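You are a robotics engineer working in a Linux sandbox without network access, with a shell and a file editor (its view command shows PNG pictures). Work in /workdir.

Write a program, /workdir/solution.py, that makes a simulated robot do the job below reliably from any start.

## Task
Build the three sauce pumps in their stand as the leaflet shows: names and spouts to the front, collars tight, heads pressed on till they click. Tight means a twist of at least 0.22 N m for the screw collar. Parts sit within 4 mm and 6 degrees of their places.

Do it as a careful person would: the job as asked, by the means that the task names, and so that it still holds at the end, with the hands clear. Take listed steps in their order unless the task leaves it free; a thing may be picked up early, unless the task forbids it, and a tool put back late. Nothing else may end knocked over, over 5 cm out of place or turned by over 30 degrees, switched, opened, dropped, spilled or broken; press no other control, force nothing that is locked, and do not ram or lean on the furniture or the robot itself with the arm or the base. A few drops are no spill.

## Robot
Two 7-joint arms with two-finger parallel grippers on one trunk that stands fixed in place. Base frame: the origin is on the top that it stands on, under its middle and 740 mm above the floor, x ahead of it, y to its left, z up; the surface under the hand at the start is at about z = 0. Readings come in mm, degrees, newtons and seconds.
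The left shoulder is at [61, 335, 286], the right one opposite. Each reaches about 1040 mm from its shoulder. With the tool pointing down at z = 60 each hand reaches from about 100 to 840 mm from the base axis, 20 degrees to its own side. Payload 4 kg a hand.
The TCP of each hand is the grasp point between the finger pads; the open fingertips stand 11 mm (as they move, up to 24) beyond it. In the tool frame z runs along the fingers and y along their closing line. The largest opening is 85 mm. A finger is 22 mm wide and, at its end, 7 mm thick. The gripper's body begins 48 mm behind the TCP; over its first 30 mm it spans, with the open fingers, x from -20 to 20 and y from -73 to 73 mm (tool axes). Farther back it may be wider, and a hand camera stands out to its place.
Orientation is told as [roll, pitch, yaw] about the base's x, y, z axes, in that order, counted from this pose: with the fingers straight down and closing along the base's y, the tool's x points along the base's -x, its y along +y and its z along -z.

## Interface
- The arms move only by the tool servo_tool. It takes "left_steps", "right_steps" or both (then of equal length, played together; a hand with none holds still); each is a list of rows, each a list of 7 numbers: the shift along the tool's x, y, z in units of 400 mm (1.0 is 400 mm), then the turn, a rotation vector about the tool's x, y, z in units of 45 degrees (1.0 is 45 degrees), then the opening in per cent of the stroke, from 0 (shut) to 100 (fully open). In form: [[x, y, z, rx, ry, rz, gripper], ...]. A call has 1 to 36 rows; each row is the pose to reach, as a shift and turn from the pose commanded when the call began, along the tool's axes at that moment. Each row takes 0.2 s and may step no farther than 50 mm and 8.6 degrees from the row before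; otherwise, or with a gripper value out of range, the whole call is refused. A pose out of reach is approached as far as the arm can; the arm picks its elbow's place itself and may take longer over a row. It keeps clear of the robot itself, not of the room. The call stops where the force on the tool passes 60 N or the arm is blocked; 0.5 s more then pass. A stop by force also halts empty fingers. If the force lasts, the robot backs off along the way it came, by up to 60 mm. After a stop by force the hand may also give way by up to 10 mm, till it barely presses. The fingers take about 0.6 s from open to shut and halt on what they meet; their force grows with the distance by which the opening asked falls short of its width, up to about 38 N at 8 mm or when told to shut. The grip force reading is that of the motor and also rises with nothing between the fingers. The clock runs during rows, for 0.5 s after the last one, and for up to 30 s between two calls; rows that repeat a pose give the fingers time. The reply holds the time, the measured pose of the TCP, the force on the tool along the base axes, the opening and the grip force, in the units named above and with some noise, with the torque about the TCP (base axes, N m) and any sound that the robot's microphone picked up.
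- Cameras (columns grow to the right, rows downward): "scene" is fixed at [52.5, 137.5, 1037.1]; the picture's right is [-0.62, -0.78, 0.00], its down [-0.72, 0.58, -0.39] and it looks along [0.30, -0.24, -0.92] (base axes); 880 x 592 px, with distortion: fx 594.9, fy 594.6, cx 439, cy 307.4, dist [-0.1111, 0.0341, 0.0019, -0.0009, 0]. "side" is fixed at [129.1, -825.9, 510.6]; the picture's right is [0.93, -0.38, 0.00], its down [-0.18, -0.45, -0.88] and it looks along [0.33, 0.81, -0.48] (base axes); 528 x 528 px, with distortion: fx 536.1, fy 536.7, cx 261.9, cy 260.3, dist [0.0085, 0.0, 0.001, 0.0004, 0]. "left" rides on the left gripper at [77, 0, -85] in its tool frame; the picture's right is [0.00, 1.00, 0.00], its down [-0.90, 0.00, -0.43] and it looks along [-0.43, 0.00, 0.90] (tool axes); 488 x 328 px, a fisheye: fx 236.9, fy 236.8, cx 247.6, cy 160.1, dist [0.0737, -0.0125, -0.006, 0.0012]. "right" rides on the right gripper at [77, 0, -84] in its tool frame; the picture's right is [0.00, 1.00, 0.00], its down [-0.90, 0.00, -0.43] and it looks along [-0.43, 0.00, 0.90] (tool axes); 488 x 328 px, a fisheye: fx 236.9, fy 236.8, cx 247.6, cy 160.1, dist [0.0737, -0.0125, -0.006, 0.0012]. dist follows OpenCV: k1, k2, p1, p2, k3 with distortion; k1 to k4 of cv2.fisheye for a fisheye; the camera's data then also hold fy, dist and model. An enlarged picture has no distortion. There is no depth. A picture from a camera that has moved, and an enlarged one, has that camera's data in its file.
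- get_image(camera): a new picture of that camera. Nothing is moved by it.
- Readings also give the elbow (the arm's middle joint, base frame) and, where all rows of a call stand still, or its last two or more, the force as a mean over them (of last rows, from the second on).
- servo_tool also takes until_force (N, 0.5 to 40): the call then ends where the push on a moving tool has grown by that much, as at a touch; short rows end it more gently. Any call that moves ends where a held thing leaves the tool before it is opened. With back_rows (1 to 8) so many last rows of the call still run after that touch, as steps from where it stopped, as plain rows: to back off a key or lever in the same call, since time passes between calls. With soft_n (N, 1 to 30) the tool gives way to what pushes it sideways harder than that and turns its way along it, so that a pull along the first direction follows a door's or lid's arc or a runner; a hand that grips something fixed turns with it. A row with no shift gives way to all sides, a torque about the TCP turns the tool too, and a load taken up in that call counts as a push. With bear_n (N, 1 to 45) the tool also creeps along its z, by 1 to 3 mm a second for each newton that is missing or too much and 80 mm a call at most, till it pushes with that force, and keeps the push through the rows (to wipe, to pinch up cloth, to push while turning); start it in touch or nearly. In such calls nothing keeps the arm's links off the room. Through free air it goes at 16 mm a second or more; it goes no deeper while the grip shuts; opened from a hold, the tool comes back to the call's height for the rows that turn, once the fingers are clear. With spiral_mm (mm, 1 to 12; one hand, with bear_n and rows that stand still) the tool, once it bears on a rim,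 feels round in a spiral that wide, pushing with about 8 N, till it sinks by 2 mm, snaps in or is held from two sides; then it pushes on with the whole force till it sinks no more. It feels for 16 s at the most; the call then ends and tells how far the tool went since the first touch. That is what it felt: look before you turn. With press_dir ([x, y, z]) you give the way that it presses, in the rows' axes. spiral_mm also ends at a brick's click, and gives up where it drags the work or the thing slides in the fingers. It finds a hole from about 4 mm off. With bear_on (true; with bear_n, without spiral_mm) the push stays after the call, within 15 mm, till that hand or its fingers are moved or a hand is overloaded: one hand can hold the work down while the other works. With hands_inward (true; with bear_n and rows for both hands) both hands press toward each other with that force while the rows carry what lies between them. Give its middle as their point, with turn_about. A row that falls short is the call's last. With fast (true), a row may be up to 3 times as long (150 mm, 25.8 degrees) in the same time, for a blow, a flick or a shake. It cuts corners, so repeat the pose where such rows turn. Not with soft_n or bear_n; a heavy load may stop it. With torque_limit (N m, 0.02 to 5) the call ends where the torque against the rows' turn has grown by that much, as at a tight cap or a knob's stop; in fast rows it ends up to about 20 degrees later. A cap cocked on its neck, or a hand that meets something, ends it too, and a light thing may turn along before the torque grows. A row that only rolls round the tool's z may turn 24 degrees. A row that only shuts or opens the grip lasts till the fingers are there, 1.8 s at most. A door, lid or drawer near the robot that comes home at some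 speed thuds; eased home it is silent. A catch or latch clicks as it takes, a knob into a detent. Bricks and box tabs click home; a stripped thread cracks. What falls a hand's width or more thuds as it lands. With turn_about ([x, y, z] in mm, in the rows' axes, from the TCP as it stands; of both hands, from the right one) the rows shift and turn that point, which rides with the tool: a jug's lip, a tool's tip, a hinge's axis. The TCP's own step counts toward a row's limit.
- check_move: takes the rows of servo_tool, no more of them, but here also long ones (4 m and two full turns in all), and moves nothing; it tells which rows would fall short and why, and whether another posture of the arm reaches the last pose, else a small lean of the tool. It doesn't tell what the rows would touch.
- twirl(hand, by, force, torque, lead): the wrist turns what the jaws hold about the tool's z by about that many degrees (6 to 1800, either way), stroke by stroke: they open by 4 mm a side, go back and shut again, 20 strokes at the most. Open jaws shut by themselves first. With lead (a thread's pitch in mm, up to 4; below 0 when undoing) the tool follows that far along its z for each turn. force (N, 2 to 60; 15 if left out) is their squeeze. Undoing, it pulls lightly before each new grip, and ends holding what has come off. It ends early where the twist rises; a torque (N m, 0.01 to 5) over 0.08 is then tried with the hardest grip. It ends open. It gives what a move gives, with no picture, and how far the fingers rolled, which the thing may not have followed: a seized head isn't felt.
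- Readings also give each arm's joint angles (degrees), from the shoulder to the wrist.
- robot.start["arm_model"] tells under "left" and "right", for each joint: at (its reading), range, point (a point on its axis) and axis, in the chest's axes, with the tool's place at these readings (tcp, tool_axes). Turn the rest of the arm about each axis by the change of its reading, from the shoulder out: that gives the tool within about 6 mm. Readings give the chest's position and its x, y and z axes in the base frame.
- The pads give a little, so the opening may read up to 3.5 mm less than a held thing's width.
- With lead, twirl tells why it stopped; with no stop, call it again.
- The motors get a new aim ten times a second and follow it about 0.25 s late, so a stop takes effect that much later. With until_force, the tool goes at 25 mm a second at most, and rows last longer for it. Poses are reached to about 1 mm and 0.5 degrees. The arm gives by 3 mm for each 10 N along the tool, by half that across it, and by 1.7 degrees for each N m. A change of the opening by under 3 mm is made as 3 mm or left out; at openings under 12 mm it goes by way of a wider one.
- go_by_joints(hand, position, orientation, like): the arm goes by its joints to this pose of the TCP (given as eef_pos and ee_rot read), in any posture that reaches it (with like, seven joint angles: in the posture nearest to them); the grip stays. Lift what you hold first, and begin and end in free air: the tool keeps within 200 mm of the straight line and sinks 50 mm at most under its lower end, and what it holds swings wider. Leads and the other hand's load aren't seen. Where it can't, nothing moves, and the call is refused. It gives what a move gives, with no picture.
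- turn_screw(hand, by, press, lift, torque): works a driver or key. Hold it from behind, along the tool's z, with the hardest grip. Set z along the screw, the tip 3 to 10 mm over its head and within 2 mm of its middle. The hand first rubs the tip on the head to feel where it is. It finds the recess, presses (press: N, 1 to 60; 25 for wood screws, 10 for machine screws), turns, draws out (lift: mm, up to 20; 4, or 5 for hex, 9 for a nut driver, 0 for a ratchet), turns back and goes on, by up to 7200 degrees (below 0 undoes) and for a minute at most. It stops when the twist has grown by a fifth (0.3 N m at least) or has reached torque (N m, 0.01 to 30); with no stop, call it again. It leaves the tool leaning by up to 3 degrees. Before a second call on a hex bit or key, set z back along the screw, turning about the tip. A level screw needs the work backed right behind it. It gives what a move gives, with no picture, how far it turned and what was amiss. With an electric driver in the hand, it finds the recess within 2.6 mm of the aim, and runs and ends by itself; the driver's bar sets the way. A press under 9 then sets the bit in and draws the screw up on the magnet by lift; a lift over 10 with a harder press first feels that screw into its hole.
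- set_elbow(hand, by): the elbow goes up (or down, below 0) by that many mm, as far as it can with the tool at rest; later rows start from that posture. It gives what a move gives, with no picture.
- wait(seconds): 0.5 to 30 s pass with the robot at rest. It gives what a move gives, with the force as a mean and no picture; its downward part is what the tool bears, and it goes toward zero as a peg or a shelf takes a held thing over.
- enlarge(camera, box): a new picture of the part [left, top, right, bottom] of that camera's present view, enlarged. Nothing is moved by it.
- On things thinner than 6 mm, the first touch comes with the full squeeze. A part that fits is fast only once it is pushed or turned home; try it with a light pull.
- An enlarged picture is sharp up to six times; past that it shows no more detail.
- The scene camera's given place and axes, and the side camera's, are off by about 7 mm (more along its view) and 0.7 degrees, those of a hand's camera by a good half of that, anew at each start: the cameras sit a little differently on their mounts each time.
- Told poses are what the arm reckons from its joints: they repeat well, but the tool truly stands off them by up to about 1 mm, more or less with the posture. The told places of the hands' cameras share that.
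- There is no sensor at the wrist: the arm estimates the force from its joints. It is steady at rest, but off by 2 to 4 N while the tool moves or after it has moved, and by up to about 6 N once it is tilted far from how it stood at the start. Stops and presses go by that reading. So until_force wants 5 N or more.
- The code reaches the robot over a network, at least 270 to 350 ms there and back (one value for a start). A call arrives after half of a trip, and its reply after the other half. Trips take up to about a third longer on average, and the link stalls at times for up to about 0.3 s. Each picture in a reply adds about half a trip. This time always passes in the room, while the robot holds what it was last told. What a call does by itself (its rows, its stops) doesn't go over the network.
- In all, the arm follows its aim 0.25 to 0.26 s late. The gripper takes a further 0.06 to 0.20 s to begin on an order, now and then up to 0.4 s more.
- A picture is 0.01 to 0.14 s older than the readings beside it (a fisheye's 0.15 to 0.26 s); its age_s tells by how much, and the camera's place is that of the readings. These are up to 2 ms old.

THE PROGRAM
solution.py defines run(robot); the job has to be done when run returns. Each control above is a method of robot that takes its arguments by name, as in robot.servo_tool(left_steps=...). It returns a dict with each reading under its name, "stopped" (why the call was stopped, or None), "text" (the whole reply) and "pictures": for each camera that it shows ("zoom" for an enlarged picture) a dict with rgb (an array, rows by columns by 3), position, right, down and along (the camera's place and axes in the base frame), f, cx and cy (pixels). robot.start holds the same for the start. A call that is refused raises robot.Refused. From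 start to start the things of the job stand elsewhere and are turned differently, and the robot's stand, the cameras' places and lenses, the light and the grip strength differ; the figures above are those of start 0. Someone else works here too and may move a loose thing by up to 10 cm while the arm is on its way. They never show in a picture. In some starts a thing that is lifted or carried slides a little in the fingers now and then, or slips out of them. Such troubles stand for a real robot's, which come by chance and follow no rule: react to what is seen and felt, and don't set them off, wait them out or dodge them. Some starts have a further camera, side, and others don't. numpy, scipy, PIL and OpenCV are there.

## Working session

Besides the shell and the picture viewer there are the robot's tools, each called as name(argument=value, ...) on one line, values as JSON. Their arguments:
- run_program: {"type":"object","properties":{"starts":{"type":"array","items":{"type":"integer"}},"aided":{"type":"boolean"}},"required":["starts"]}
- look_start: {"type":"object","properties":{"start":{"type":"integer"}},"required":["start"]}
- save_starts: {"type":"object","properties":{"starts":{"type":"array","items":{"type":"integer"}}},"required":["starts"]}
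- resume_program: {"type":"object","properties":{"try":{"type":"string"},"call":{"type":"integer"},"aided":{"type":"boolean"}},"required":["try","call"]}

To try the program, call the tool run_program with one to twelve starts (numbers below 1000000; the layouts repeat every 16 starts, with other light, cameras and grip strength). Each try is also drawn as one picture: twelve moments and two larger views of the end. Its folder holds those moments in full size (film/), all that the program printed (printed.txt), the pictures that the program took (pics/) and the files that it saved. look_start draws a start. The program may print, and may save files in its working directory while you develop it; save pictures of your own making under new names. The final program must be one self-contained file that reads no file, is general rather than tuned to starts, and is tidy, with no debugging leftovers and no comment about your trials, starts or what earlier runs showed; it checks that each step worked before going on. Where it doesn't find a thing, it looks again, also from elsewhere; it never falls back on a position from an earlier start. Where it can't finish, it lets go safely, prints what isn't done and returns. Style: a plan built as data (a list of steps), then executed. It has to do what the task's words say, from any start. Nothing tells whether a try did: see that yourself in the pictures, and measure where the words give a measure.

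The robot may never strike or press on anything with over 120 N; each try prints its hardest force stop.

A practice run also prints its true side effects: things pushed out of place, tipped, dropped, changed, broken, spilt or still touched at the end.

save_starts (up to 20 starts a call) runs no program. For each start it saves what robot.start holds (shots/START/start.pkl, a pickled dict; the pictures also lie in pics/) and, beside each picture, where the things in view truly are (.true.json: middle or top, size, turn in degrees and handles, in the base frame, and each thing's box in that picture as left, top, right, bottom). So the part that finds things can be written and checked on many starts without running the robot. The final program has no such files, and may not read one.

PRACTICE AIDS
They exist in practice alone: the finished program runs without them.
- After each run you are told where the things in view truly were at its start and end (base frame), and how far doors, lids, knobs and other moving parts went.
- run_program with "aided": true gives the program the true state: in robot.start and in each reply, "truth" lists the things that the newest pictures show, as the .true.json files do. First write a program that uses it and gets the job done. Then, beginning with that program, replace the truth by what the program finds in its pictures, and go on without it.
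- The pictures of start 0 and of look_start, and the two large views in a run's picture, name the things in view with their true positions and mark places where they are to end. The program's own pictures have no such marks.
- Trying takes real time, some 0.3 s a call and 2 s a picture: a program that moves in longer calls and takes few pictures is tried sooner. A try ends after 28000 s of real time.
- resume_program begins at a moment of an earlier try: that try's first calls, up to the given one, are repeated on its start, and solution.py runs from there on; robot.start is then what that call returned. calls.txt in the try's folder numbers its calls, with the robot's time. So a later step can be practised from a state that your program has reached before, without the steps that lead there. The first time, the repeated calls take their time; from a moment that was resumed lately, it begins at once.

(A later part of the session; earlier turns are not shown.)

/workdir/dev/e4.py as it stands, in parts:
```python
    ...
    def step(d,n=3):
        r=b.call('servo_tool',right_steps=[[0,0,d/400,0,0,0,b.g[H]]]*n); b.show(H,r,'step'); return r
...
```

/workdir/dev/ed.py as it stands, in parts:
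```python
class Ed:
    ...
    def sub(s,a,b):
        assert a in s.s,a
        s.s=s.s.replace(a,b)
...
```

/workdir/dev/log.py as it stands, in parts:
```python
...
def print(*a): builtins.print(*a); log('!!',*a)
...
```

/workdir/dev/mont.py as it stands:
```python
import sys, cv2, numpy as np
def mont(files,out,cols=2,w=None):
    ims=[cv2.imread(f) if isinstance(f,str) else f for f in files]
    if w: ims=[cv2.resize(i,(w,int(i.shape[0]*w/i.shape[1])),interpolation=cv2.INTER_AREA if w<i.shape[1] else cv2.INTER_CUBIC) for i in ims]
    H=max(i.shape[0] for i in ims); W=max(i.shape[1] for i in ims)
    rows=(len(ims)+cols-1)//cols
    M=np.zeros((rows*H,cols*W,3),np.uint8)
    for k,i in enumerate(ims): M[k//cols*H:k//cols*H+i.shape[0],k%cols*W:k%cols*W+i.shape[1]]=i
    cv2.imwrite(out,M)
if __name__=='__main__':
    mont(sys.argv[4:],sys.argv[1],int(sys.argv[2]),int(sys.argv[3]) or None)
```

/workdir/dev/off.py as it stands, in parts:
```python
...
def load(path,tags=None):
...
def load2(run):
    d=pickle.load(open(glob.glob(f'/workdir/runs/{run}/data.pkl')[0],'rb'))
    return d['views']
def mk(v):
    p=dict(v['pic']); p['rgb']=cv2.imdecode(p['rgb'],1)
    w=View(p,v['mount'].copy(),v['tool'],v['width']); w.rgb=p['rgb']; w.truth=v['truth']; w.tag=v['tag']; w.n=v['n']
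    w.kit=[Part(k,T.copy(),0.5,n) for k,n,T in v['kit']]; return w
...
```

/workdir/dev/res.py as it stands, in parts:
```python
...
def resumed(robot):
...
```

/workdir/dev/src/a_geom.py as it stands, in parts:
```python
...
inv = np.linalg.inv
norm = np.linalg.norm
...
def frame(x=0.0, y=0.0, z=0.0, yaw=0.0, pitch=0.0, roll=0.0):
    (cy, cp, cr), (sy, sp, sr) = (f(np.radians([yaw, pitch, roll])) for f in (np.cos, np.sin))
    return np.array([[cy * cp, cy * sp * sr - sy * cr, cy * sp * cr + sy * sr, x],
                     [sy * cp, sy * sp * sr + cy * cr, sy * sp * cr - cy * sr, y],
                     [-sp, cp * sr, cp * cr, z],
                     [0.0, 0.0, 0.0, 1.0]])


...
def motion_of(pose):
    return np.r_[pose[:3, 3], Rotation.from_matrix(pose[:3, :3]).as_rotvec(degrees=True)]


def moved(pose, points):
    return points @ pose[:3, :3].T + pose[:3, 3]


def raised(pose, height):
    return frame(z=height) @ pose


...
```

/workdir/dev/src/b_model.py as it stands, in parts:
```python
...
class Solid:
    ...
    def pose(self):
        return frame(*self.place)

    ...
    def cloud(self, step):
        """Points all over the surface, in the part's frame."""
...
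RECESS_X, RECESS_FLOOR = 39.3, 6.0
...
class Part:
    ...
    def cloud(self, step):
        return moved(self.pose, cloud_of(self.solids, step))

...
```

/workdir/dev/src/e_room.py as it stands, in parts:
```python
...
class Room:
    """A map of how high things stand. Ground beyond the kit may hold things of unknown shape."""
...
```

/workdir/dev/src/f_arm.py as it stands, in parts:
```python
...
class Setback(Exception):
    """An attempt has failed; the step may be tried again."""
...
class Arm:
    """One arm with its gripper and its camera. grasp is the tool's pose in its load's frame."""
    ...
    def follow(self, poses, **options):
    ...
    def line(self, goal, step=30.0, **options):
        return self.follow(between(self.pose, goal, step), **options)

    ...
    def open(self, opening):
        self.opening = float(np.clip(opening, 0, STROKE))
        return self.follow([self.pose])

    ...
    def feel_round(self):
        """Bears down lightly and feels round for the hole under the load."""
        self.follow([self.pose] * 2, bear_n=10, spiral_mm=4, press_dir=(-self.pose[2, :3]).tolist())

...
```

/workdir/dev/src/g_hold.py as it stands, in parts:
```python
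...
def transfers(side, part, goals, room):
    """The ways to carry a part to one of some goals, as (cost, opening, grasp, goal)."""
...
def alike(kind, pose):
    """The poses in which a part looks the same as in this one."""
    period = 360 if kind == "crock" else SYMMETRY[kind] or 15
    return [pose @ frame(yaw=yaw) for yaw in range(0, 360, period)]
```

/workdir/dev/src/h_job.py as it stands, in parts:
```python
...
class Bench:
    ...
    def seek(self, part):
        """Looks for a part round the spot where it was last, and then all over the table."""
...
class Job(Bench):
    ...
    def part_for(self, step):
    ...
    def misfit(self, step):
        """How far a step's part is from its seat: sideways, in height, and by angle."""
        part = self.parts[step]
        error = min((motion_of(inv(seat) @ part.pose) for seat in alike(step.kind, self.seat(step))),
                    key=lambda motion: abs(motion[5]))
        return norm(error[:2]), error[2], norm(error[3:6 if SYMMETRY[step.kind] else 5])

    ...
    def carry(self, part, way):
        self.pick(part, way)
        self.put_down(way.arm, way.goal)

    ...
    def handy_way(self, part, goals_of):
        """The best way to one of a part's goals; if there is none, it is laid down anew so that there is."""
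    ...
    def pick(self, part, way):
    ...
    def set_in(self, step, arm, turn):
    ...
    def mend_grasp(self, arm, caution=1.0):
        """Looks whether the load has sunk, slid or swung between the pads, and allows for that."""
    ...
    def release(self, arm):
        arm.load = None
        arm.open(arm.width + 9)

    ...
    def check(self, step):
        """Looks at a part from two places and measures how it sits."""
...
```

```bash
cd /workdir && cat dev/log.py dev/res.py dev/x2.py dev/mk.sh dev/off.py; ls runs | tail -20
```

```text
# ---- DEV LOGGING
import pickle, time, builtins, traceback
LOG=open('log.txt','w'); T0=time.time()
def log(*a): builtins.print(*a,file=LOG,flush=True)
def print(*a): builtins.print(*a); log('!!',*a)
np.set_printoptions(precision=1,suppress=True,linewidth=200)
TRUTH=[[]]; OUT=[]; STACK=[]; NC=[0]
KN={'pump stand':'stand','pump barrel':'barrel','pump plunger':'plunger','screw collar':'collar','pump head':'head','drip pan':'pan'}
def tr(part):
    c=[t for t in TRUTH[0] or [] if KN.get(t['name'],'crock')==part.kind]
    if not c: return ''
    mid=moved(part.pose,np.array({'head':[24,0,10.5]}.get(part.kind,[0,0,part.cloud(100)[:,2].max()*0+max(s.z1 for s in part.solids)/2])))
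    t=min(c,key=lambda t:norm(np.array(t['centre'])-mid))
    return ' | true-est %s dyaw %.0f tilt %s z %s'%(np.array(t['centre'])-mid,wrap(t['yaw']-90-yaw_of(part.pose)),t['tilt'],t['foot_top_z'])
def pp(p): return '%s %s yaw %.1f lean %.1f sc %.2f'%(p.name,p.pose[:3,3],yaw_of(p.pose),lean_of(p.pose),p.score)+tr(p)
_call=Arm.call
def call(s,control,**k):
    NC[0]+=1
    r=_call(s,control,**k); rows=k.get(s.side+'_steps')
    log('   #%d'%NC[0],s.side[0],'/'.join(STACK[-2:]),control[:5],len(rows) if rows else '',{a:b for a,b in k.items() if 'steps' not in a and a!='hand'} or '','t %.0f'%s.readings['t'],s.reading('eef_pos'),s.reading('ee_rot'),'F',s.reading('contact_force'),'w',s.width,'q',s.reading('joint angles').round().astype(int),(r or '')[:150])
    ex=[l for l in s.readings['text'].split('\n') if not l.startswith(('left_','right_','t:','chest','truth','stopped in')) and 'joints allow' not in l and not l.endswith('as the arm can: row 1')]
    if ex: log('        ',str(ex)[:400])
    return r
Arm.call=call
def picture(s,box):
    NC[0]+=1
    r=s.robot.enlarge(camera=s.side,box=[int(v) for v in box]); p=r['pictures']['zoom']; TRUTH[0]=r.get('truth')
    q=dict(p); q['rgb']=cv2.imencode('.jpg',p['rgb'],[1,97,cv2.IMWRITE_JPEG_SAMPLING_FACTOR,cv2.IMWRITE_JPEG_SAMPLING_FACTOR_444])[1]
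    OUT.append(dict(n=NC[0],tag='/'.join(STACK),side=s.side,pic=q,tool=s.pose,width=s.width,truth=r.get('truth'),mount=s.mount.copy(),kit=[(p.kind,p.name,p.pose.copy()) for p in JOB[0].kit]))
    log('   #%d'%NC[0],'picture',len(OUT)-1,'f %.0f'%p['f'])
    return View(p,s.mount,s.pose,s.width)
Arm.picture=picture
JOB=[None]
_si=Setback.__init__
def si(s,*a): _si(s,*a); log('  setback',*a)
Setback.__init__=si
def wrapm(cls,name,after=None):
    f=getattr(cls,name)
    def g(s,*a,**k):
        STACK.append(name)
        if cls is not Arm: JOB[0]=s
        try: r=f(s,*a,**k)
        finally: STACK.pop()
        if after: after(s,r,*a)
        return r
    setattr(cls,name,g)
def a_survey(s,r):
    TRUTH[0]=s.arms[0].robot.start.get('truth')
    for a in s.arms: log('mount',a.side,motion_of(a.mount).round(2).tolist())
    for p in s.kit: log('kit',pp(p))
wrapm(Bench,'survey',a_survey)
wrapm(Bench,'refit',lambda s,r,p,v,*a:log('  refit',STACK[-1],len(v),r,pp(p)))
wrapm(Bench,'seek',lambda s,r,p:log('  seek',pp(p)))
wrapm(Bench,'find_name',lambda s,r,p:log('  named',r,pp(p)))
_let=lettering
def lettering(*a):
    r=_let(*a); log('  strokes %.3f'%r); return r
wrapm(Job,'handy_way',lambda s,r,p,g:log('  way',r.arm.side,'cost %.0f lean %.0f turn %.0f'%(r.cost,180-lean_of(r.grasp),yaw_of(r.grasp@DOWN))))
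wrapm(Job,'check',lambda s,r,st:log('  misfit',np.array(s.misfit(st))))
for n in ('orbit','scan','peek','overview','park'): wrapm(Bench,n)
for n in ('pick','set_in','put_down','screw','push'): wrapm(Job,n)
wrapm(Job,'mend_grasp',lambda s,r,a,*k:log('  inhand',r,pp(a.load)))
for n in ('align','straighten'): wrapm(Arm,n)
for n in ('lower','press'): wrapm(Arm,n,lambda s,r,*a:log('  ->',r))
_perf=Job.persist
def perf(s,title,*a):
    log('==== STEP',title,'real %.0f'%(time.time()-T0)); return _perf(s,title,*a)
Job.persist=perf
_run=_first=run
def run(robot):
    try: _run(robot)
    except Exception: print(traceback.format_exc())
    import resource; log('end real %.0f cpu %.0f mem %d'%(time.time()-T0,time.process_time(),resource.getrusage(0).ru_maxrss//1024))
    pickle.dump(dict(views=OUT,truth=robot.start.get('truth')),open('data.pkl','wb'))
"""python dev/res.py RUN STEP [experiment.py]: builds solution.py so that it carries on from that step of that run."""
import sys,re,pickle,base64,subprocess
sys.path.insert(0,'dev')
from off import *
run,title=sys.argv[1:3]
L=open(f'runs/{run}/log.txt').read()
i=L.index('==== STEP '+title)
calls=re.findall(r'^   #(\d+) ([lr]) ',L[:i],re.M); n=int(calls[-1][0])
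vs=load2(run); v=[v for v in vs if v['n']>n+1][0]
first=[v for v in vs if not v['tag'].startswith('survey')][0]
mounts={s:[u for u in vs if u['side']==s][-1]['mount'] for s in ('left','right')}
for s in mounts: mounts[s]=twist(eval(re.search(r'mount %s (.*)'%s,L)[1]))
state=dict(kit=v['kit'],first=first['kit'],mounts=mounts,title=title)
open('dev/state.py','w').write('STATE=%r\n'%base64.b64encode(pickle.dumps(state))+'''
import base64
def resumed(robot):
    st=pickle.loads(base64.b64decode(STATE))
    robot.start['pictures']={s:robot.get_image(camera=s)['pictures'][s] for s in ('left','right')}
    job=Job(robot); JOB[0]=job
    job.kit=[Part(k,T,0.5,n) for k,n,T in st['kit']]
    job.worktop=np.vstack([Part(k,T).cloud(100) for k,n,T in st['first']])
    for a in job.arms: a.mount[:]=st['mounts'][a.side]; a.opening=min(a.width,STROKE)
    k=[str(s) for s in PLAN].index(st['title'])
    for s in PLAN[:k]:
        seat=job.stand.pose@frame(*s.place)
        job.parts[s]=min((p for p in job.kit if p.name==s.name),key=lambda p:norm((p.pose-seat)[:3,3])); job.fast.add(s); job.named.add(job.parts[s])
    return job,PLAN[k:]
def _run(robot):
    job,todo=resumed(robot)
    job.survey=job.make_room=lambda:None
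    globals()['Job']=lambda robot:job; globals()['PLAN']=todo
    _first(robot)
''')
subprocess.run('cat dev/log.py dev/state.py %s > dev/app.py; sh dev/mk.sh dev/app.py'%' '.join(sys.argv[3:]),shell=True)
print('resume',run,'call',n)
def _run(robot):
    job,todo=resumed(robot); step=todo[0]; part=job.part_for(step); seat=job.seat
    def truth():
        t=[t for t in robot.get_image(camera='right')['truth']+robot.get_image(camera='left')['truth'] if t['name']=='drip pan']
        return t and (moved(inv(seat(step)),np.array(t[0]['centre'])-[0,0,9]),t[0]['tilt'],t[0]['foot_top_z'],t[0]['yaw'])
    feel=Arm.feel_round
    for off,spiral in (((0,0),1),((0,3.5),1),((3,0),1),((-3,-2),1),((0,-4),0),((0,4),0),((3.5,0),0),((0,0),0)):
        try:
            job.tried=[]; job.seat=seat
            way=job.handy_way(part,lambda p:alike('pan',seat(step)))
            job.pick(part,way)
            job.seat=lambda s:seat(s)@frame(*off)
            Arm.feel_round=feel if spiral else (lambda a:None)
            job.set_in(step,way.arm,inv(seat(step))@way.goal)
            job.seat=seat; z=way.arm.pose[2,3]
            try: job.check(step)
            finally: print('OFF',off,spiral,'z %.1f'%z,truth(),np.array(job.misfit(step)))
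        except Setback as s: print(s)
cd /workdir && cat dev/src/*.py "$@" > solution.py && python3 -m py_compile solution.py && wc -l solution.py
import sys,pickle,time,glob,os
sys.path.insert(0,'/workdir/dev')
from mont import mont
for _f in sorted(glob.glob('/workdir/dev/src/*.py')):
    exec(compile(open(_f).read(),_f,'exec'))
np.set_printoptions(precision=2,suppress=True,linewidth=170)
def draw(view,parts,others=(),up=2,match=None):
    im=cv2.resize(view.rgb[:,:,::-1],None,fx=up,fy=up,interpolation=cv2.INTER_CUBIC)
    m=cv2.resize(view.clear(),None,fx=up,fy=up,interpolation=cv2.INTER_NEAREST)
    im[cv2.Canny(m*255,50,100)>0]=(255,0,0)
    for p in parts:
        pts,px,n,g=view.edges(p,[*parts,*others],step_for(p))
        for u in px: cv2.circle(im,tuple(np.int32(((u+0.5)*up-0.5)*16)),12,(0,255,0),-1,cv2.LINE_AA,4)
    return im
KN={'pump stand':'stand','pump barrel':'barrel','pump plunger':'plunger','screw collar':'collar','pump head':'head','drip pan':'pan'}
def from_truth(t):
    k=KN.get(t['name'],'crock' if 'crock' in t['name'] else None)
    if k is None: return None
    T=frame(t['centre'][0],t['centre'][1],t['foot_top_z'][0],t['yaw']-90)
    if k=='head': T=T@frame(-24)
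    p=Part(k,T); p.name=t['name']; p.tilt=t['tilt']; return p
def truth_parts(tr): return [p for p in map(from_truth,tr) if p]
def load(path,tags=None):
    d=pickle.load(open(path,'rb'))
    mounts={'left':np.eye(4),'right':np.eye(4)}
    vs=[]
    for v in d['views']:
        if v['side'] not in mounts or 'dist' in v['pic'] and v['pic']['dist'] is not None: continue
        if tags and v['tag'] not in tags: continue
        w=View(v['pic'],mounts[v['side']],v['tool'],v['width']); w.rgb=v['pic']['rgb']; w.side=v['side']; w.tag=v['tag']; w.truth=v.get('truth'); vs.append(w)
    return vs,mounts,truth_parts(d['truth'])
def pp(p): return '%s xyz %s yaw %.1f lean %.1f score %.2f'%(p.kind,p.pose[:3,3],yaw_of(p.pose),lean_of(p.pose),p.score)
def pinhole(p,f=200,size=(900,640)):
    K=np.array([[p['f'],0,p['cx']],[0,p['fy'],p['cy']],[0,0,1]]); K2=np.array([[f,0,size[0]/2],[0,f,size[1]/2],[0,0,1.]])
    if p['model']=='fisheye': m=cv2.fisheye.initUndistortRectifyMap(K,np.array(p['dist']),np.eye(3),K2,size,cv2.CV_32FC1)
    else: m=cv2.initUndistortRectifyMap(K,np.array(p['dist']),np.eye(3),K2,size,cv2.CV_32FC1)
    q={k:v for k,v in p.items() if k not in('dist','model')}
    q.update(rgb=cv2.remap(p['rgb'],m[0],m[1],cv2.INTER_CUBIC),f=f,cx=size[0]/2,cy=size[1]/2); return q
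def load2(run):
    d=pickle.load(open(glob.glob(f'/workdir/runs/{run}/data.pkl')[0],'rb'))
    return d['views']
def mk(v):
    p=dict(v['pic']); p['rgb']=cv2.imdecode(p['rgb'],1)
    w=View(p,v['mount'].copy(),v['tool'],v['width']); w.rgb=p['rgb']; w.truth=v['truth']; w.tag=v['tag']; w.n=v['n']
    w.kit=[Part(k,T.copy(),0.5,n) for k,n,T in v['kit']]; return w
def raw(w,size=380):
    im=cv2.resize(w.rgb[:,:,::-1],(size,size),interpolation=cv2.INTER_AREA if w.rgb.shape[0]>size else cv2.INTER_CUBIC)
    cv2.putText(im,'%d %s'%(w.n,w.tag.split('/')[-1]),(3,14),0,0.45,(0,255,255),1); return im
014_start73
014_start74
014_start78
014_start79
015_start64
015_start65
015_start67
015_start68
015_start74
015_start78
016_start74
017_start64
017_start67
017_start68
017_start7
017_start72
017_start73
017_start74
017_start78
018_start73
```

```bash
cd /workdir && cut -c1-260 runs/018_start73/log.txt | head -120; ls runs/018_start73
```

```text
   #1 r pick/peek servo 9  t 1314 [ 225.3 -489.1  119.8] [  -0.3  -24.  -147.7] F [-0.9 -0.9  0.2] w 21.3 q [-12  20   8 133  23  45  34] 
   #2 picture 0 f 424
  refit pick 1 True pan [ 216.6 -472.7    0. ] yaw 121.7 lean 0.0 sc 0.87 | true-est [-0.6 -0.3  0. ] dyaw -180 tilt 0 z [0.0, 18.0]
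   #3 r handy_way/pick servo 3  t 1317 [ 272.8 -459.1   80.6] [   0.1  -24.1 -148.5] F [-1.7 -1.3 -0.5] w 21.3 q [ -7  29   6 128  20  42  26] 
   #4 picture 1 f 357
  refit pick 2 True pan [ 215.9 -473.     0. ] yaw 121.7 lean 0.0 sc 0.81 | true-est [0.1 0.  0. ] dyaw -180 tilt 0 z [0.0, 18.0]
   #5 r pick/align servo 5 {'until_force': 8} t 1320 [ 271.  -461.5   60.3] [   0.  -24. -148.] F [-0.9  1.9 -0.7] w 21.3 q [ -7  32   7 129  22  38  26] 
   #6 r pick/align servo 1 {'until_force': 8} t 1322 [ 271.5 -460.2   57.5] [   0.1  -24.  -148.5] F [-0.7 -0.5  0.5] w 21.3 q [ -7  33   7 129  22  38  25] 
   #7 r pick/lower servo 8 {'until_force': 7} t 1324 [ 271.3 -460.4   35.7] [   0.   -24.  -148.5] F [-2.5 -0.8  0.3] w 21.3 q [ -6  36   8 130  22  33  24] 
  -> 0.27128933561019153
   #8 r handy_way/pick servo 1  t 1326 [ 271.3 -460.3   35.9] [  -0.1  -24.  -148. ] F [-1.3 -1.6  0.5] w 3.2 q [ -6  36   8 130  23  33  24] 
   #9 r handy_way/put_down servo 22  t 1331 [ 451.9 -216.2   66.1] [ -0.2 -23.7 120. ] F [0.  0.5 0.8] w 2.9 q [  4  40   6 105 -31  52 -36] 
   #10 picture 2 f 310
  inhand False pan [ 441.2 -160.5   30. ] yaw 29.9 lean 0.4 sc 0.81 | true-est [-1.1 -0.6  0. ] dyaw -180 tilt 3 z [28.0, 49.0]
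   #11 r put_down/align servo 4 {'until_force': 8} t 1334 [ 451.3 -215.8   50.7] [  0.2 -24.1 119.9] F [0.2 0.5 0.7] w 2.9 q [  4  42   5 105 -32  51 -35] 
   #12 r put_down/align servo 1 {'until_force': 8} t 1335 [ 450.1 -215.2   48.4] [  0.2 -24.1 119.9] F [-0.2 -0.8  0. ] w 2.9 q [  4  42   5 105 -32  50 -35] 
   #13 r put_down/align servo 1 {'until_force': 8} t 1336 [ 451.5 -216.1   45.8] [ -0.6 -24.  120.2] F [-0.6 -0.4 -0.2] w 2.9 q [  4  43   5 105 -33  49 -34] 
   #14 r put_down/align servo 1 {'until_force': 8} t 1338 [ 451.1 -215.5   43.8] [  0.2 -24.  119.9] F [ 1.3 -0.5 -0.5] w 2.9 q [  4  43   5 105 -32  50 -35] 
   #15 r put_down/lower servo 6 {'until_force': 7} t 1340 [ 451.5 -216.3   35.9] [ -0.3 -24.  120.3] F [-0.5 -0.4 -0.5] w 3.2 q [  3  44   5 105 -33  48 -34] stopped in row 6 (right hand): the force on the tool changed by as much as was asked; the commanded po
  -> 7.105427357601002e-15
   #16 r handy_way/put_down servo 1  t 1341 [ 451.3 -216.2   35. ] [ -0.1 -24.  120.1] F [ 0.2  0.2 -1.2] w 12.0 q [  4  44   5 105 -33  48 -34] 
   #17 r handy_way/put_down servo 2  t 1343 [ 450.7 -216.6   80.5] [ -0.2 -23.9 120.1] F [ 0.8  2.  -1.7] w 12.0 q [  5  39   6 104 -30  54 -37] 
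  way right cost 44 lean 0 turn 90
   #18 r pick/peek servo 4  t 1345 [ 416.1 -154.5   93.2] [  0.   0. 120.] F [-0.7  0.3 -2.4] w 20.7 q [ 40  30  20 114 -15  39 -71] 
   #19 picture 3 f 302
  refit pick 1 True pan [ 440.4 -160.8    0. ] yaw 29.6 lean 0.0 sc 0.90 | true-est [-0.4 -0.2  0. ] dyaw -180 tilt 0 z [0.0, 18.0]
   #20 r pick servo 3  t 1347 [ 446.6 -209.3   77.6] [  0.2  -0.2 119.6] F [ 2.2  1.5 -1.9] w 20.7 q [ 30  33  18 113 -16  37 -62] 
   #21 picture 4 f 306
  refit pick 2 True pan [ 440.8 -161.2    0. ] yaw 29.6 lean 0.0 sc 0.90 | true-est [-0.8  0.2  0. ] dyaw -180 tilt 0 z [0.0, 18.0]
   #22 r pick/align servo 4 {'until_force': 8} t 1351 [ 446.6 -208.    58. ] [  0.2   0.  119.6] F [ 0.9 -1.3 -0.3] w 20.7 q [ 29  35  17 114 -18  34 -61] 
   #23 r pick/align servo 1 {'until_force': 8} t 1352 [ 446.1 -208.9   55.9] [ -0.1   0.3 119.6] F [-0.6 -0.3 -0.9] w 20.7 q [ 30  35  17 114 -18  33 -61] 
   #24 r pick/align servo 1 {'until_force': 8} t 1353 [ 447.1 -207.4   52.3] [  0.2   0.  119.6] F [ 0.  -0.4  0.3] w 20.7 q [ 29  36  17 114 -18  33 -61] 
   #25 r pick/align servo 1 {'until_force': 8} t 1354 [ 445.9 -209.7   51.2] [ -0.2  -0.3 119.6] F [ 0.7 -0.2 -0.3] w 20.7 q [ 28  36  16 114 -18  32 -60] 
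   #26 r pick/align servo 1 {'until_force': 8} t 1355 [ 446.2 -208.2   49.3] [ -0.1   0.4 119.7] F [ 0.   0.1 -0.7] w 20.7 q [ 29  36  17 114 -18  32 -61] 
   #27 r pick/lower servo 6 {'until_force': 7} t 1357 [ 447.2 -208.1   32.9] [  0.1   0.  119.6] F [0.1 0.8 0.2] w 20.7 q [ 28  38  15 114 -19  30 -60] 
  -> -0.16070083253865164
   #28 r pick servo 1  t 1359 [ 447.6 -208.    33.6] [ -0.1   0.  119.6] F [0.2 0.9 1.5] w 3.2 q [ 28  38  15 114 -19  30 -60] 
   #29 r set_in/peek servo 20  t 1364 [ 373.2 -456.   189.3] [ 0.3  0.1 89.7] F [ 0.3 -1.3 -2.2] w 2.9 q [  8  14  37 117 -10  52 -56] 
   #30 r set_in/peek set_e  {'by': 300} t 1365 [ 373.2 -456.   189.2] [ 0.3  0.1 89.8] F [ 0.4 -1.1 -2.3] w 2.9 q [  8  14  37 117 -10  52 -56] 
   #31 picture 5 f 335
  refit set_in 1 True stand [ 456.  -471.4    0. ] yaw 179.7 lean 0.0 sc 0.72 | true-est [0.  0.4 0. ] dyaw 0 tilt 0 z [0.0, 26.0]
   #32 r set_in servo 10  t 1370 [ 373.9 -514.    73.5] [-0.2 -0.2 89.3] F [-1.1  0.9  0. ] w 2.9 q [-10  31  29 121 -27  34 -33] 
   #33 picture 6 f 252
  inhand False pan [ 393.  -470.    40.1] yaw -0.7 lean 0.3 sc 0.90 | true-est [-1.9  0.1 -0.1] dyaw 180 tilt 3 z [38.0, 59.0]
   #34 r set_in/align servo 6 {'until_force': 8} t 1374 [ 398.1 -515.1   61. ] [ 0.  -0.1 89.9] F [-1.7  1.  -1.4] w 2.9 q [ -9  34  28 118 -28  34 -34] 
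   #35 r set_in/align servo 1 {'until_force': 8} t 1375 [ 397.8 -515.3   57.8] [ 0.  -0.1 89.8] F [ 0.1  1.6 -0.5] w 2.9 q [-10  35  27 118 -28  34 -34] 
   #36 r set_in/lower servo 8 {'until_force': 7} t 1378 [ 398.5 -516.1   39.6] [-0.5  0.  89.7] F [0.2 0.3 0.3] w 3.2 q [-11  37  25 119 -30  30 -32] stopped in row 8 (right hand): the force on the tool changed by as much as was asked; the commanded pose now l
  -> 0.0
   #37 r set_in servo 2 {'bear_n': 10, 'spiral_mm': 4, 'press_dir': [1.2246001683497691e-16, 0.008726535498373935, 0.9999619230641713]} t 1395 [ 399.9 -517.5   38.7] [ 0.3 -0.1 88. ] F [-5.2 13.2  6.8] w 4.0 q [-11  38  26 118 -30  32 -34] 
         ['the right tool went since the first touch: [1.4, -1.5, -0.8]']
   #38 r set_in servo 1  t 1398 [ 399.2 -516.9   39.5] [ 0.1 -0.2 88.6] F [-0.8  1.1 -0.4] w 12.7 q [-11  37  26 118 -30  32 -33] 
   #39 r check servo 6  t 1401 [ 420.2 -480.2  192.7] [-0.1  0.3 87.7] F [-0.2 -0.2 -2.3] w 12.7 q [  6  21  37 108 -15  56 -54] 
   #40 r check/straighten servo 5  t 1403 [ 420.2 -480.   339.6] [-0.1  0.3 87.7] F [-0.2 -0.2 -1.3] w 12.7 q [  9  12  39  89  -7  81 -61] 
  setback the right arm stopped on its way: out of reach
!! OFF (0, 0) 1 z 39.5 (array([-0.3,  0.8,  0. ]), 0, [6.0, 24.0], -91.0) [ 4.1 -0.9  1.7]
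!! the right arm stopped on its way: out of reach
  setback no hand can take it as it lies
!! no hand can take it as it lies
  setback no hand can take it as it lies
!! no hand can take it as it lies
  setback no hand can take it as it lies
!! no hand can take it as it lies
  setback no hand can take it as it lies
!! no hand can take it as it lies
  setback no hand can take it as it lies
!! no hand can take it as it lies
  setback no hand can take it as it lies
!! no hand can take it as it lies
  setback no hand can take it as it lies
!! no hand can take it as it lies
end real 1883 cpu 21 mem 207
calls.txt
data.pkl
film
film.png
log.txt
pics
printed.txt
solution.py
```

```bash
cd /workdir && tail -8 runs/018_start73/calls.txt | cut -c1-600; grep -h -B3 -A1 'out of reach' runs/01[4-7]*/log.txt | cut -c1-240 | head -60
```

```text
631 1374.7 s servo_tool
632 1377.8 s servo_tool
633 1395.2 s servo_tool
634 1397.9 s servo_tool
635 1401.0 s servo_tool
636 1403.1 s servo_tool
637 1403.5 s get_image
638 1404.0 s get_image
   #56 picture 30 f 445
   #57 picture 31 f 1131
   #58 l survey/orbit servo 10  t 106 [ 181.  -233.6  224.3] [ 0.2  0.2 35. ] F [ 0.7 -0.3  0.9] w 85.1 q [76 40 -4 63  3 77 66] 
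!! the left arm stopped on its way: out of reach
!! Not done: steak crock, chili crock, mustard crock, steak barrel, chili barrel, mustard barrel, steak collar, chili collar, mustard collar, steak plunger, chili plunger, mustard plunger, steak head, chili head, mustard head, drip pan
--
==== STEP mustard crock real 554
   #144 l find_name servo 21  t 311 [410.8 351.5 147.2] [  -0.3    0.1 -111.4] F [0.8 0.  1.4] w 85.2 q [ 10  19  18 118  -8  44 -56] 
   #145 l find_name servo 8  t 314 [401.3 447.6 131.8] [  4.5  -1.  -61.6] F [ 0.6  2.7 44.4] w 85.9 q [  4  20  30 122 -18  36 -80] 
  setback the left arm stopped on its way: out of reach
   #146 l find_name servo 6  t 316 [397.9 400.4  99.1] [ -4.7   1.2 -61.9] F [1.  1.1 2.2] w 85.2 q [  9  28  28 119 -19  43 -86] 
  setback the left arm stopped on its way: out of reach
   #147 l find_name servo 7  t 318 [424.2 450.2 110. ] [  0.1   0.  -91.8] F [-0.8 -0.4  0.9] w 85.2 q [ -2  27  22 116 -16  40 -54] 
--
   #292 r peek/park servo 16  t 690 [ 175.2 -650.2  319.7] [-0.1  0.  20. ] F [-0.3 -1.2 -0.9] w 68.8 q [-24   5  52 100  -4  76 -84] 
   #293 r peek/park set_e  {'by': 300} t 691 [ 175.7 -650.   320.2] [ 0.  0. 20.] F [-0.6 -1.1 -1.2] w 68.8 q [-23   5  52 100  -4  76 -84] 
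   #294 l pick/peek servo 30  t 698 [368.1  30.5 212.3] [  0.2   0.2 139.4] F [-0.7  0.7 -0.8] w 65.4 q [176 -48  95 100  49  80 -49] 
         ['left hand out of reach, approached as far as the arm can: row 25 (row 25: joint 1 at its end (1 is at the shoulder); short by 30.0 mm and 1.0 degrees)']
  setback the left arm stopped on its way: out of reach
   #295 l pick/peek servo 8  t 699 [368.2  30.7 212.3] [  0.2   0.2 139.4] F [-0.9  0.2 -1.1] w 65.4 q [175 -50  93 100  50  81 -50] 
         ['left hand out of reach, approached as far as the arm can: row 1 (row 1: joint 1 at its end (1 is at the shoulder); short by 37.0 mm and 1.0 degrees)']
  setback the left arm stopped on its way: out of reach
   #296 l pick/peek servo 9  t 700 [366.8  30.3 212.4] [  0.2   0.2 139.4] F [-1.7 -0.5 -1.1] w 65.4 q [175 -51  92 100  51  82 -51] 
         ['left hand out of reach, approached as far as the arm can: row 1 (row 1: joint 1 at its end (1 is at the shoulder); short by 37.0 mm and 1.0 degrees)']
  setback the left arm stopped on its way: out of reach
   #297 l pick/peek servo 8  t 701 [367.1  28.9 213.2] [  0.2   0.2 139.4] F [-1.1  0.8 -1. ] w 65.4 q [176 -51  92  99  51  83 -51] 
         ['left hand out of reach, approached as far as the arm can: row 1 (row 1: joint 1 at its end (1 is at the shoulder); short by 37.0 mm and 1.0 degrees)']
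  setback the left arm stopped on its way: out of reach
!! mustard collar: the left arm stopped on its way: out of reach
  way left cost 44 lean 0 turn 90
   #298 l pick/peek servo 8  t 703 [366.5  28.4 211.8] [  0.5   0.8 139.4] F [ 0.   0.6 -0.6] w 65.4 q [175 -51  91 100  52  82 -52] 
         ['left hand out of reach, approached as far as the arm can: row 2 (row 2: joint 1 at its end (1 is at the shoulder); short by 25.0 mm and 7.0 degrees)']
  setback the left arm stopped on its way: out of reach
   #299 l pick/peek servo 8  t 704 [366.6  28.3 211.9] [  0.5   0.8 138.9] F [-0.1  0.5 -0.8] w 65.4 q [175 -51  91 100  52  82 -51] 
         ['left hand out of reach, approached as far as the arm can: row 1 (row 1: joint 1 at its end (1 is at the shoulder); short by 26.0 mm and 7.0 degrees)']
  setback the left arm stopped on its way: out of reach
   #300 l pick/peek servo 10  t 706 [366.   27.4 213. ] [  0.5   0.8 138.9] F [-0.4  0.6 -1.3] w 65.4 q [175 -51  91 100  52  82 -51] 
         ['left hand out of reach, approached as far as the arm can: row 1 (row 1: joint 1 at its end (1 is at the shoulder); short by 29.0 mm and 7.0 degrees)']
  setback the left arm stopped on its way: out of reach
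   #301 l pick/peek servo 10  t 707 [366.7  25.9 211.6] [  0.5   0.8 138.9] F [-1.2  0.4 -0.3] w 65.4 q [176 -51  91 100  52  82 -51] 
         ['left hand out of reach, approached as far as the arm can: row 2 (row 2: joint 1 at its end (1 is at the shoulder); short by 31.0 mm and 7.0 degrees)']
  setback the left arm stopped on its way: out of reach
!! mustard collar: the left arm stopped on its way: out of reach
  way left cost 44 lean 0 turn 180
   #302 l pick/peek servo 8  t 709 [366.1  25.5 213.2] [  0.4   1.3 138.9] F [-1.7  0.5 -0.3] w 65.4 q [176 -50  91 100  52  82 -52] 
         ['left hand out of reach, approached as far as the arm can: row 2 (row 2: joint 1 at its end (1 is at the shoulder); short by 37.0 mm and 5.0 degrees)']
  setback the left arm stopped on its way: out of reach
   #303 l pick/peek servo 9  t 711 [364.1  25.2 212.5] [  0.8   1.4 139.5] F [-0.7  0.5  0.6] w 65.4 q [175 -51  90 101  52  82 -53] 
         ['left hand out of reach, approached as far as the arm can: row 2 (row 2: joint 1 at its end (1 is at the shoulder); short by 34.0 mm and 5.0 degrees)']
  setback the left arm stopped on its way: out of reach
   #304 l pick/peek servo 8  t 712 [363.9  24.2 212.5] [  0.8   1.4 140. ] F [-0.1  0.8 -0.1] w 65.4 q [175 -51  91 100  52  81 -53] 
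         ['left hand out of reach, approached as far as the arm can: row 1 (row 1: joint 1 at its end (1 is at the shoulder); short by 33.0 mm and 5.0 degrees)']
  setback the left arm stopped on its way: out of reach
   #305 l pick/peek servo 9  t 713 [364.2  23.  213.4] [  0.7   1.8 140.4] F [-1.2  1.   0.4] w 65.4 q [175 -50  91 101  52  81 -54] 
         ['left hand out of reach, approached as far as the arm can: row 1 (row 1: joint 1 at its end (1 is at the shoulder); short by 36.0 mm and 6.0 degrees)']
  setback the left arm stopped on its way: out of reach
!! mustard collar: the left arm stopped on its way: out of reach
  way left cost 45 lean 0 turn 45
   #306 l pick/peek servo 13  t 715 [362.9  20.2 213.4] [  1.4   2.1 137.7] F [-0.2  0.1 -0.9] w 65.4 q [175 -46  97 101  47  75 -46] 
         ['left hand out of reach, approached as far as the arm can: row 2 (row 2: joint 1 at its end (1 is at the shoulder); short by 11.0 mm and 6.0 degrees)']
```

```bash
cd /workdir && grep -h -A4 'spiral_mm' runs/01[4-7]*/log.txt | cut -c1-250 | head -70
```

```text
   #116 l set_in servo 2 {'bear_n': 10, 'spiral_mm': 4, 'press_dir': [1.2246467991473532e-16, -0.0, 1.0]} t 263 [471.9 118.9  62.2] [ -0.1  -0.2 -96.6] F [-0.1  1.   0.1] w 55.9 q [ 44  40  26 102 -25  43 -88] stopped in row 2 (left hand): it sank an
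         ['the left tool went since the first touch: [0.1, 0.1, -15.0]']
   #117 l set_in servo 1  t 265 [471.8 118.8  62.2] [ -0.1  -0.2 -96.5] F [-0.1  0.8  0.4] w 65.3 q [ 44  40  26 102 -25  43 -88] 
   #118 l check servo 4  t 266 [472.2 119.9 126.4] [  0.1   0.1 -96.9] F [ 0.2  0.4 -1. ] w 65.3 q [ 46  34  29  99 -20  52 -92] 
   #119 picture 51 f 927
--
   #493 l set_in servo 2 {'bear_n': 10, 'spiral_mm': 4, 'press_dir': [1.2246467991473532e-16, -0.0, 1.0]} t 1084 [474.8  59.7 164.5] [ -0.2   0.7 164.8] F [2.3 2.8 7.8] w 25.7 q [ 26  33 -11  89   7  58 -24] 
         ['the left tool went since the first touch: [-3.5, -0.3, -1.1]']
   #494 l set_in/press servo 1  t 1086 [477.7  59.9 164.1] [ -0.2   0.7 164.7] F [ 0.5  2.5 11.4] w 25.7 q [ 26  33 -11  89   7  58 -24] 
   #495 l set_in/press servo 1  t 1086 [477.7  59.8 164.1] [ -0.1   0.9 164.7] F [ 0.2  3.1 15.6] w 25.7 q [ 26  33 -11  89   7  58 -24] 
   #496 l set_in/press servo 1  t 1088 [477.3  60.  163.3] [ -0.1   1.1 164.7] F [ 1.6  1.6 17.8] w 25.7 q [ 26  33 -11  90   7  57 -24] 
--
   #524 l set_in servo 2 {'bear_n': 10, 'spiral_mm': 4, 'press_dir': [1.2246467991473532e-16, -0.0, 1.0]} t 1150 [481.  -31.  162.7] [  0.    0.7 164.7] F [0.1 3.2 7.6] w 25.7 q [ 35  40 -10  76   8  64 -31] 
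         ['the left tool went since the first touch: [0.4, -4.3, -2.4]']
   #525 l set_in/press servo 1  t 1151 [480.4 -29.9 162.3] [  0.1   0.9 164.7] F [ 1.   3.4 12.7] w 25.7 q [ 35  40 -10  77   8  63 -31] 
   #526 l set_in/press servo 1  t 1152 [479.9 -27.7 161.8] [  0.2   1.  164.7] F [ 1.3  2.3 15.3] w 25.7 q [ 35  40 -10  77   8  63 -31] 
   #527 l set_in/press servo 1  t 1153 [480.  -27.8 161.6] [  0.3   0.9 164.7] F [-0.5  3.  18.8] w 25.7 q [ 35  40 -10  77   8  63 -31] 
--
   #555 r set_in servo 2 {'bear_n': 10, 'spiral_mm': 4, 'press_dir': [1.2246467991473532e-16, -0.0, 1.0]} t 1224 [ 476.8 -114.4  164.4] [   0.     0.3 -149.8] F [1.  0.6 5.5] w 25.9 q [26 30 -2 95  1 55  2] 
         ['the right tool went since the first touch: [-0.2, -0.7, -0.6]']
!! mustard head: it stops 7 mm over its seat
   #556 r set_in servo 1  t 1226 [ 475.7 -115.1  182.1] [  -0.2   -0.2 -150.3] F [ 1.   0.4 -2. ] w 25.9 q [26 29 -2 93  1 59  2] 
   #557 r set_in/peek servo 3  t 1228 [ 423.5 -143.6  185.2] [   0.1    0.  -150.8] F [ 0.9 -1.2 -1.8] w 25.9 q [ 25  21  -2 104   1  54   1] 
--
   #369 r set_in servo 2 {'bear_n': 10, 'spiral_mm': 4, 'press_dir': [1.2246467991473532e-16, -0.0, 1.0]} t 886 [ 383.  -444.5  149. ] [ -0.4   0.4 163.8] F [3.1 1.9 6.9] w 12.2 q [-19  17   1 120  -1  43   5] 
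         ['the right tool went since the first touch: [-5.0, -0.9, -5.3]']
   #370 r set_in/press servo 1  t 887 [ 386.2 -444.3  147.9] [ -0.3   0.8 163.7] F [3.3 0.  9.6] w 12.2 q [-19  18   1 119  -1  42   4] 
   #371 r set_in/press servo 1  t 888 [ 386.5 -444.   146.5] [ -0.3   0.6 163.7] F [ 0.7 -1.  12.8] w 12.2 q [-19  18   1 119  -1  42   4] 
   #372 r set_in/press servo 1  t 889 [ 386.  -444.2  144.3] [ -0.4   0.6 163.8] F [ 1.7  1.9 14.2] w 12.2 q [-19  18   1 120  -1  42   5] 
--
   #410 r set_in servo 2 {'bear_n': 10, 'spiral_mm': 4, 'press_dir': [1.2246467991473532e-16, -0.0, 1.0]} t 963 [ 383.7 -354.5  150. ] [  0.    0.7 179.9] F [ 3.1 -3.3  6.5] w 12.2 q [ -8  15  -4 122   2  42   3] 
         ['the right tool went since the first touch: [-3.5, 0.7, -4.7]']
   #411 r set_in/press servo 1  t 964 [ 385.5 -354.6  148.5] [  0.    0.7 179.9] F [ 3.2 -4.4 10.1] w 12.2 q [ -8  16  -4 122   2  41   3] 
   #412 r set_in/press servo 1  t 965 [ 385.6 -354.6  147.3] [ -0.1   0.5 179.9] F [ 1.6 -2.  13.7] w 12.2 q [ -8  16  -4 122   1  41   3] 
   #413 r set_in/press servo 1  t 966 [ 385.6 -354.8  144.4] [ -0.2   0.6 180. ] F [ 1.6 -2.  13.7] w 12.2 q [ -8  16  -4 123   1  41   3] 
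--
   #496 r set_in servo 2 {'bear_n': 10, 'spiral_mm': 4, 'press_dir': [1.2246467991473532e-16, -0.0, 1.0]} t 1109 [ 389.5 -449.   162.4] [   0.     0.1 -149.7] F [1.2 2.2 5.8] w 25.8 q [-43  20 -29 116  12  47  37] 
         ['the right tool went since the first touch: [1.1, -4.0, -2.1]']
   #497 r set_in/press servo 1  t 1110 [ 389.2 -447.5  162. ] [   0.2    0.1 -149.7] F [ 0.7  1.2 11.9] w 25.8 q [-42  20 -28 116  13  47  37] 
   #498 r set_in/press servo 1  t 1111 [ 388.7 -445.6  161.4] [   0.3    0.2 -149.7] F [ 1.4  2.9 16.6] w 25.8 q [-42  19 -29 117  12  47  37] 
   #499 r set_in/press servo 1  t 1112 [ 388.7 -445.7  160.8] [   0.4    0.3 -149.7] F [ 1.2  2.  20.8] w 25.8 q [-42  19 -28 117  13  46  37] 
--
   #538 r set_in servo 2 {'bear_n': 10, 'spiral_mm': 4, 'press_dir': [1.2246467991473532e-16, -0.0, 1.0]} t 1188 [ 384.9 -354.3  162.7] [   0.3    0.3 -180. ] F [ 1.7 -1.9  6.1] w 25.8 q [-28  17 -30 120  12  46  -8] 
         ['the right tool went since the first touch: [-2.6, 0.0, -1.5]']
   #539 r set_in/press servo 1  t 1189 [ 385.9 -354.7  162.4] [   0.2    0.3 -180. ] F [-0.2 -1.7 14.9] w 25.8 q [-28  17 -30 120  12  46  -8] 
   #540 r set_in/press servo 1  t 1190 [ 386.1 -354.5  161.7] [   0.3    0.4 -180. ] F [-0.2 -1.5 18.1] w 25.8 q [-28  17 -29 120  12  45  -8] 
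   #541 r set_in/press servo 1  t 1191 [ 386.6 -354.5  161.1] [   0.3    0.5 -180. ] F [-0.5 -2.7 21.5] w 25.8 q [-28  17 -29 120  12  45  -9] 
--
   #577 r set_in servo 2 {'bear_n': 10, 'spiral_mm': 4, 'press_dir': [1.2246467991473532e-16, -0.0, 1.0]} t 1266 [ 390.  -268.9  164.8] [  -0.3    0.3 -149.9] F [-1.1  1.6  6.3] w 25.8 q [ -9  17 -23 118   8  46  11] 
         ['the right tool went since the first touch: [0.6, -2.6, -1.4]']
   #578 r set_in/press servo 1  t 1267 [ 389.9 -268.5  164.7] [  -0.2    0.3 -150. ] F [-1.9 -0.9 10.7] w 25.8 q [ -8  17 -23 118   8  46  11] 
   #579 r set_in/press servo 1  t 1268 [ 389.9 -268.1  164.5] [  -0.1    0.5 -150. ] F [-1.4 -0.6 17.1] w 25.8 q [ -8  16 -23 119   8  46  11] 
   #580 r set_in/press servo 1  t 1269 [ 389.8 -267.7  164.4] [   0.     0.6 -150. ] F [-2.4 -0.9 21.8] w 25.8 q [ -8  16 -23 119   8  46  10] 
--
   #630 r set_in servo 2 {'bear_n': 10, 'spiral_mm': 4, 'press_dir': [1.2246467991473532e-16, -0.0, 1.0]} t 1356 [ 470.  -398.6   39.8] [ 1.1  0.1 89.9] F [1.7 0.6 2.3] w 3.0 q [ -5  38   7 111  -7  33 -74] stopped in row 2 (right hand): it sank and 
         ['the right tool went since the first touch: [-2.2, -0.5, -6.7]']
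   #631 r set_in servo 1  t 1358 [ 470.3 -398.5   39.1] [ 1.1  0.1 89.9] F [-0.2 -0.5 -1.7] w 12.2 q [ -5  38   7 111  -7  32 -74] 
   #632 r check servo 6  t 1361 [ 452.4 -354.4  198.4] [-0.2 -0.1 89.9] F [ 0.3  0.3 -1.1] w 12.2 q [  4  18  10 106  -4  56 -82] 
   #633 picture 159 f 411
--
   #490 r set_in servo 2 {'bear_n': 10, 'spiral_mm': 4, 'press_dir': [0.5877852522924732, -0.0, 0.8090169943749473]} t 1074 [ 414.1 -206.7  163. ] [  0.5 -36.5 -29.1] F [2.9 0.6 8.5] w 25.5 q [ 36  19 -14 132  68  44  45] 
         ['the right tool went since the first touch: [-1.8, -3.1, -2.4]']
   #491 r set_in/press servo 1  t 1074 [ 414.4 -206.3  162.8] [  0.4 -36.6 -29.1] F [ 1.2 -1.3 13.8] w 25.5 q [ 36  19 -14 132  68  44  45] 
   #492 r set_in/press servo 1  t 1076 [ 414.6 -205.   159.8] [  0.4 -36.7 -29.1] F [ 1.2 -0.6 15.1] w 25.5 q [ 36  20 -14 132  69  44  44] 
         ['heard: snap']
--
   #341 r set_in servo 2 {'bear_n': 10, 'spiral_mm': 4, 'press_dir': [1.2246467991473532e-16, -0.0, 1.0]} t 861 [ 429.1 -318.3  146.7] [ -0.3   0.5 176.4] F [-3.   2.8  8.1] w 12.1 q [  4  20   3 115  -2  44  -3] 
         ['the right tool went since the first touch: [0.9, -4.0, -4.2]']
   #342 r set_in/press servo 1  t 862 [ 428.  -316.5  146.1] [ -0.2   0.6 176.4] F [-3.5  2.5 12. ] w 12.1 q [  4  20   3 116  -2  44  -4] 
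   #343 r set_in/press servo 1  t 863 [ 428.  -314.5  144.6] [ -0.3   0.7 176.4] F [-3.   1.5 14.3] w 12.1 q [  4  20   3 116  -2  43  -4] 
```

```bash
cd /workdir && cat dev/ed.py && cat > dev/t36.py <<'E'
from off import *
vs=load2('018_start73'); v=mk(vs[-1]); kit=v.kit
stand=kit[0]; pan=[p for p in kit if p.kind=='pan'][0]
work=np.vstack([p.cloud(100) for p in kit])
room=Room([p for p in kit if p is not pan],work)
seat=stand.pose@frame(RECESS_X,0,RECESS_FLOOR)
for off in [(0,0,0,0),(0,0,-0.9,0),(0,0,-2,0),(3,0,0,0),(-3,0,0,0),(0,4,0,0),(0,0,0,1.7),(-2,3.5,-0.9,1.7),(2,3.5,3.5,1.7),(6,0,7,0),(-6,0,7,0),(0,10,7,0),(0,20,7,0),(10,0,7,0),(-10,0,7,0)]:
    pan.pose=seat@frame(*off)
    w=[list(transfers(s,pan,alike('pan',seat),room)) for s in ('left','right')]
    print(off,[len(x) for x in w],[round(min([c[0] for c in x],default=-1)) for x in w])
E
cd dev && OMP_NUM_THREADS=1 python t36.py
```

```text
class Ed:
    def __init__(s,name): s.p='/workdir/dev/'+(name if name.startswith('log') else 'src/'+name)+'.py'; s.s=open(s.p).read()
    def __enter__(s): return s
    def __exit__(s,t,*a):
        if t is None: open(s.p,'w').write(s.s)
    def sub(s,a,b):
        assert a in s.s,a
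        s.s=s.s.replace(a,b)
    def cut(s,a,b,new):
        i=s.s.index(a); j=s.s.index(b,i) if b else len(s.s); s.s=s.s[:i]+new+s.s[j:]
(0, 0, 0, 0) [0, 4] [-1, 62]
(0, 0, -0.9, 0) [0, 0] [-1, -1]
(0, 0, -2, 0) [0, 0] [-1, -1]
(3, 0, 0, 0) [0, 4] [-1, 63]
(-3, 0, 0, 0) [0, 4] [-1, 61]
(0, 4, 0, 0) [0, 4] [-1, 82]
(0, 0, 0, 1.7) [0, 4] [-1, 62]
(-2, 3.5, -0.9, 1.7) [0, 0] [-1, -1]
(2, 3.5, 3.5, 1.7) [0, 4] [-1, 75]
(6, 0, 7, 0) [0, 4] [-1, 53]
(-6, 0, 7, 0) [0, 1] [-1, 93]
(0, 10, 7, 0) [0, 0] [-1, -1]
(0, 20, 7, 0) [0, 0] [-1, -1]
(10, 0, 7, 0) [0, 4] [-1, 54]
(-10, 0, 7, 0) [0, 0] [-1, -1]
```

```bash
cd /workdir && cat > dev/e1.py <<'E'
from ed import Ed
with Ed('f_arm') as e:
    e.sub('''        stopped = self.follow(poses)
        if stopped or norm(motion_of(inv(goal) @ self.pose)) > 8:
''','''        stopped = self.follow(poses)
        if not stopped and 3 < self.distance(goal) < 25:
            stopped = self.line(goal)
        if stopped or self.distance(goal) > 8:
''')
    e.sub('''    def call(self, control''','''    def distance(self, goal):
        """How far the tool is from a pose, with a degree counted as a millimetre."""
        return norm(motion_of(inv(goal) @ self.pose))

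    def call(self, control''')
with Ed('h_job') as e:
    e.sub('''            elif step.kind == "pan" or (left() > hold.loose and not self.mend_grasp(arm)):
                arm.feel_round()
            if left() < hold.loose:
                return self.release(arm)
''','''            elif left() > hold.perch + 3.5 and not self.mend_grasp(arm):
                arm.feel_round()
            if left() < hold.loose:
                return self.release(arm, raised(self.seat(step) @ turn, np.clip(left(), 0, hold.perch)))
''')
    e.sub('''        arm.load.pose = goal
        self.release(arm)
''','''        self.release(arm, goal)
''')
    e.sub('''    def release(self, arm):
        arm.load = None
''','''    def release(self, arm, resting):
        arm.load.pose, arm.load = resting, None
''')
    e.sub('''            self.release(arm)
            head.pose''','''            arm.open(hold.width + 9)
            head.pose''')
    e.sub('norm(motion_of(inv(tool) @ arm.pose)) > 12','arm.distance(tool) > 12')
    e.sub('norm(motion_of(inv(arm.pose) @ goal @ arm.grasp)) / 20','arm.distance(goal @ arm.grasp) / 20')
    e.sub('''            self.carry(part, way)
        raise Setback("no hand can take it as it lies")''','''            self.carry(part, way)
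        part.score = 0
        raise Setback("no hand can take it as it lies")''')
E
cd dev && python e1.py && cd .. && cat > dev/x2.py <<'E'
def _run(robot):
    job,todo=resumed(robot); step=todo[0]; part=job.part_for(step); seat=job.seat
    def truth():
        t=[t for t in robot.get_image(camera='right')['truth'] if t['name']=='drip pan']
        return t and (moved(inv(seat(step)),np.array(t[0]['centre'])-[0,0,9]),t[0]['tilt'],t[0]['foot_top_z'],t[0]['yaw'])
    feel=Arm.feel_round
    for off,spiral in (((0,0),1),((0,4),1),((0,-4.5),1),((3.5,0),1),((-3.5,0),1),((0,0,0,1.8),1),((0,4.5),0),((-4,0),0),((0,0),0)):
        try:
            job.tried=[]; job.seat=seat
            if part.score==0: job.seek(part)
            way=job.handy_way(part,lambda p:alike('pan',seat(step)))
            job.pick(part,way)
            job.seat=lambda s:seat(s)@frame(*off)
            Arm.feel_round=feel if spiral else (lambda a:None)
            job.set_in(step,way.arm,inv(seat(step))@way.goal)
            job.seat=seat; z=way.arm.pose[2,3]; part.pose=way.goal
            try: job.check(step)
            finally: print('OFF',off,spiral,'z %.1f'%z,truth(),np.array(job.misfit(step)))
        except Setback as s: print(s)
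E
python dev/res.py 017_start73 'drip pan' dev/x2.py
```

```text
1776 solution.py
resume 017_start73 call 594
```

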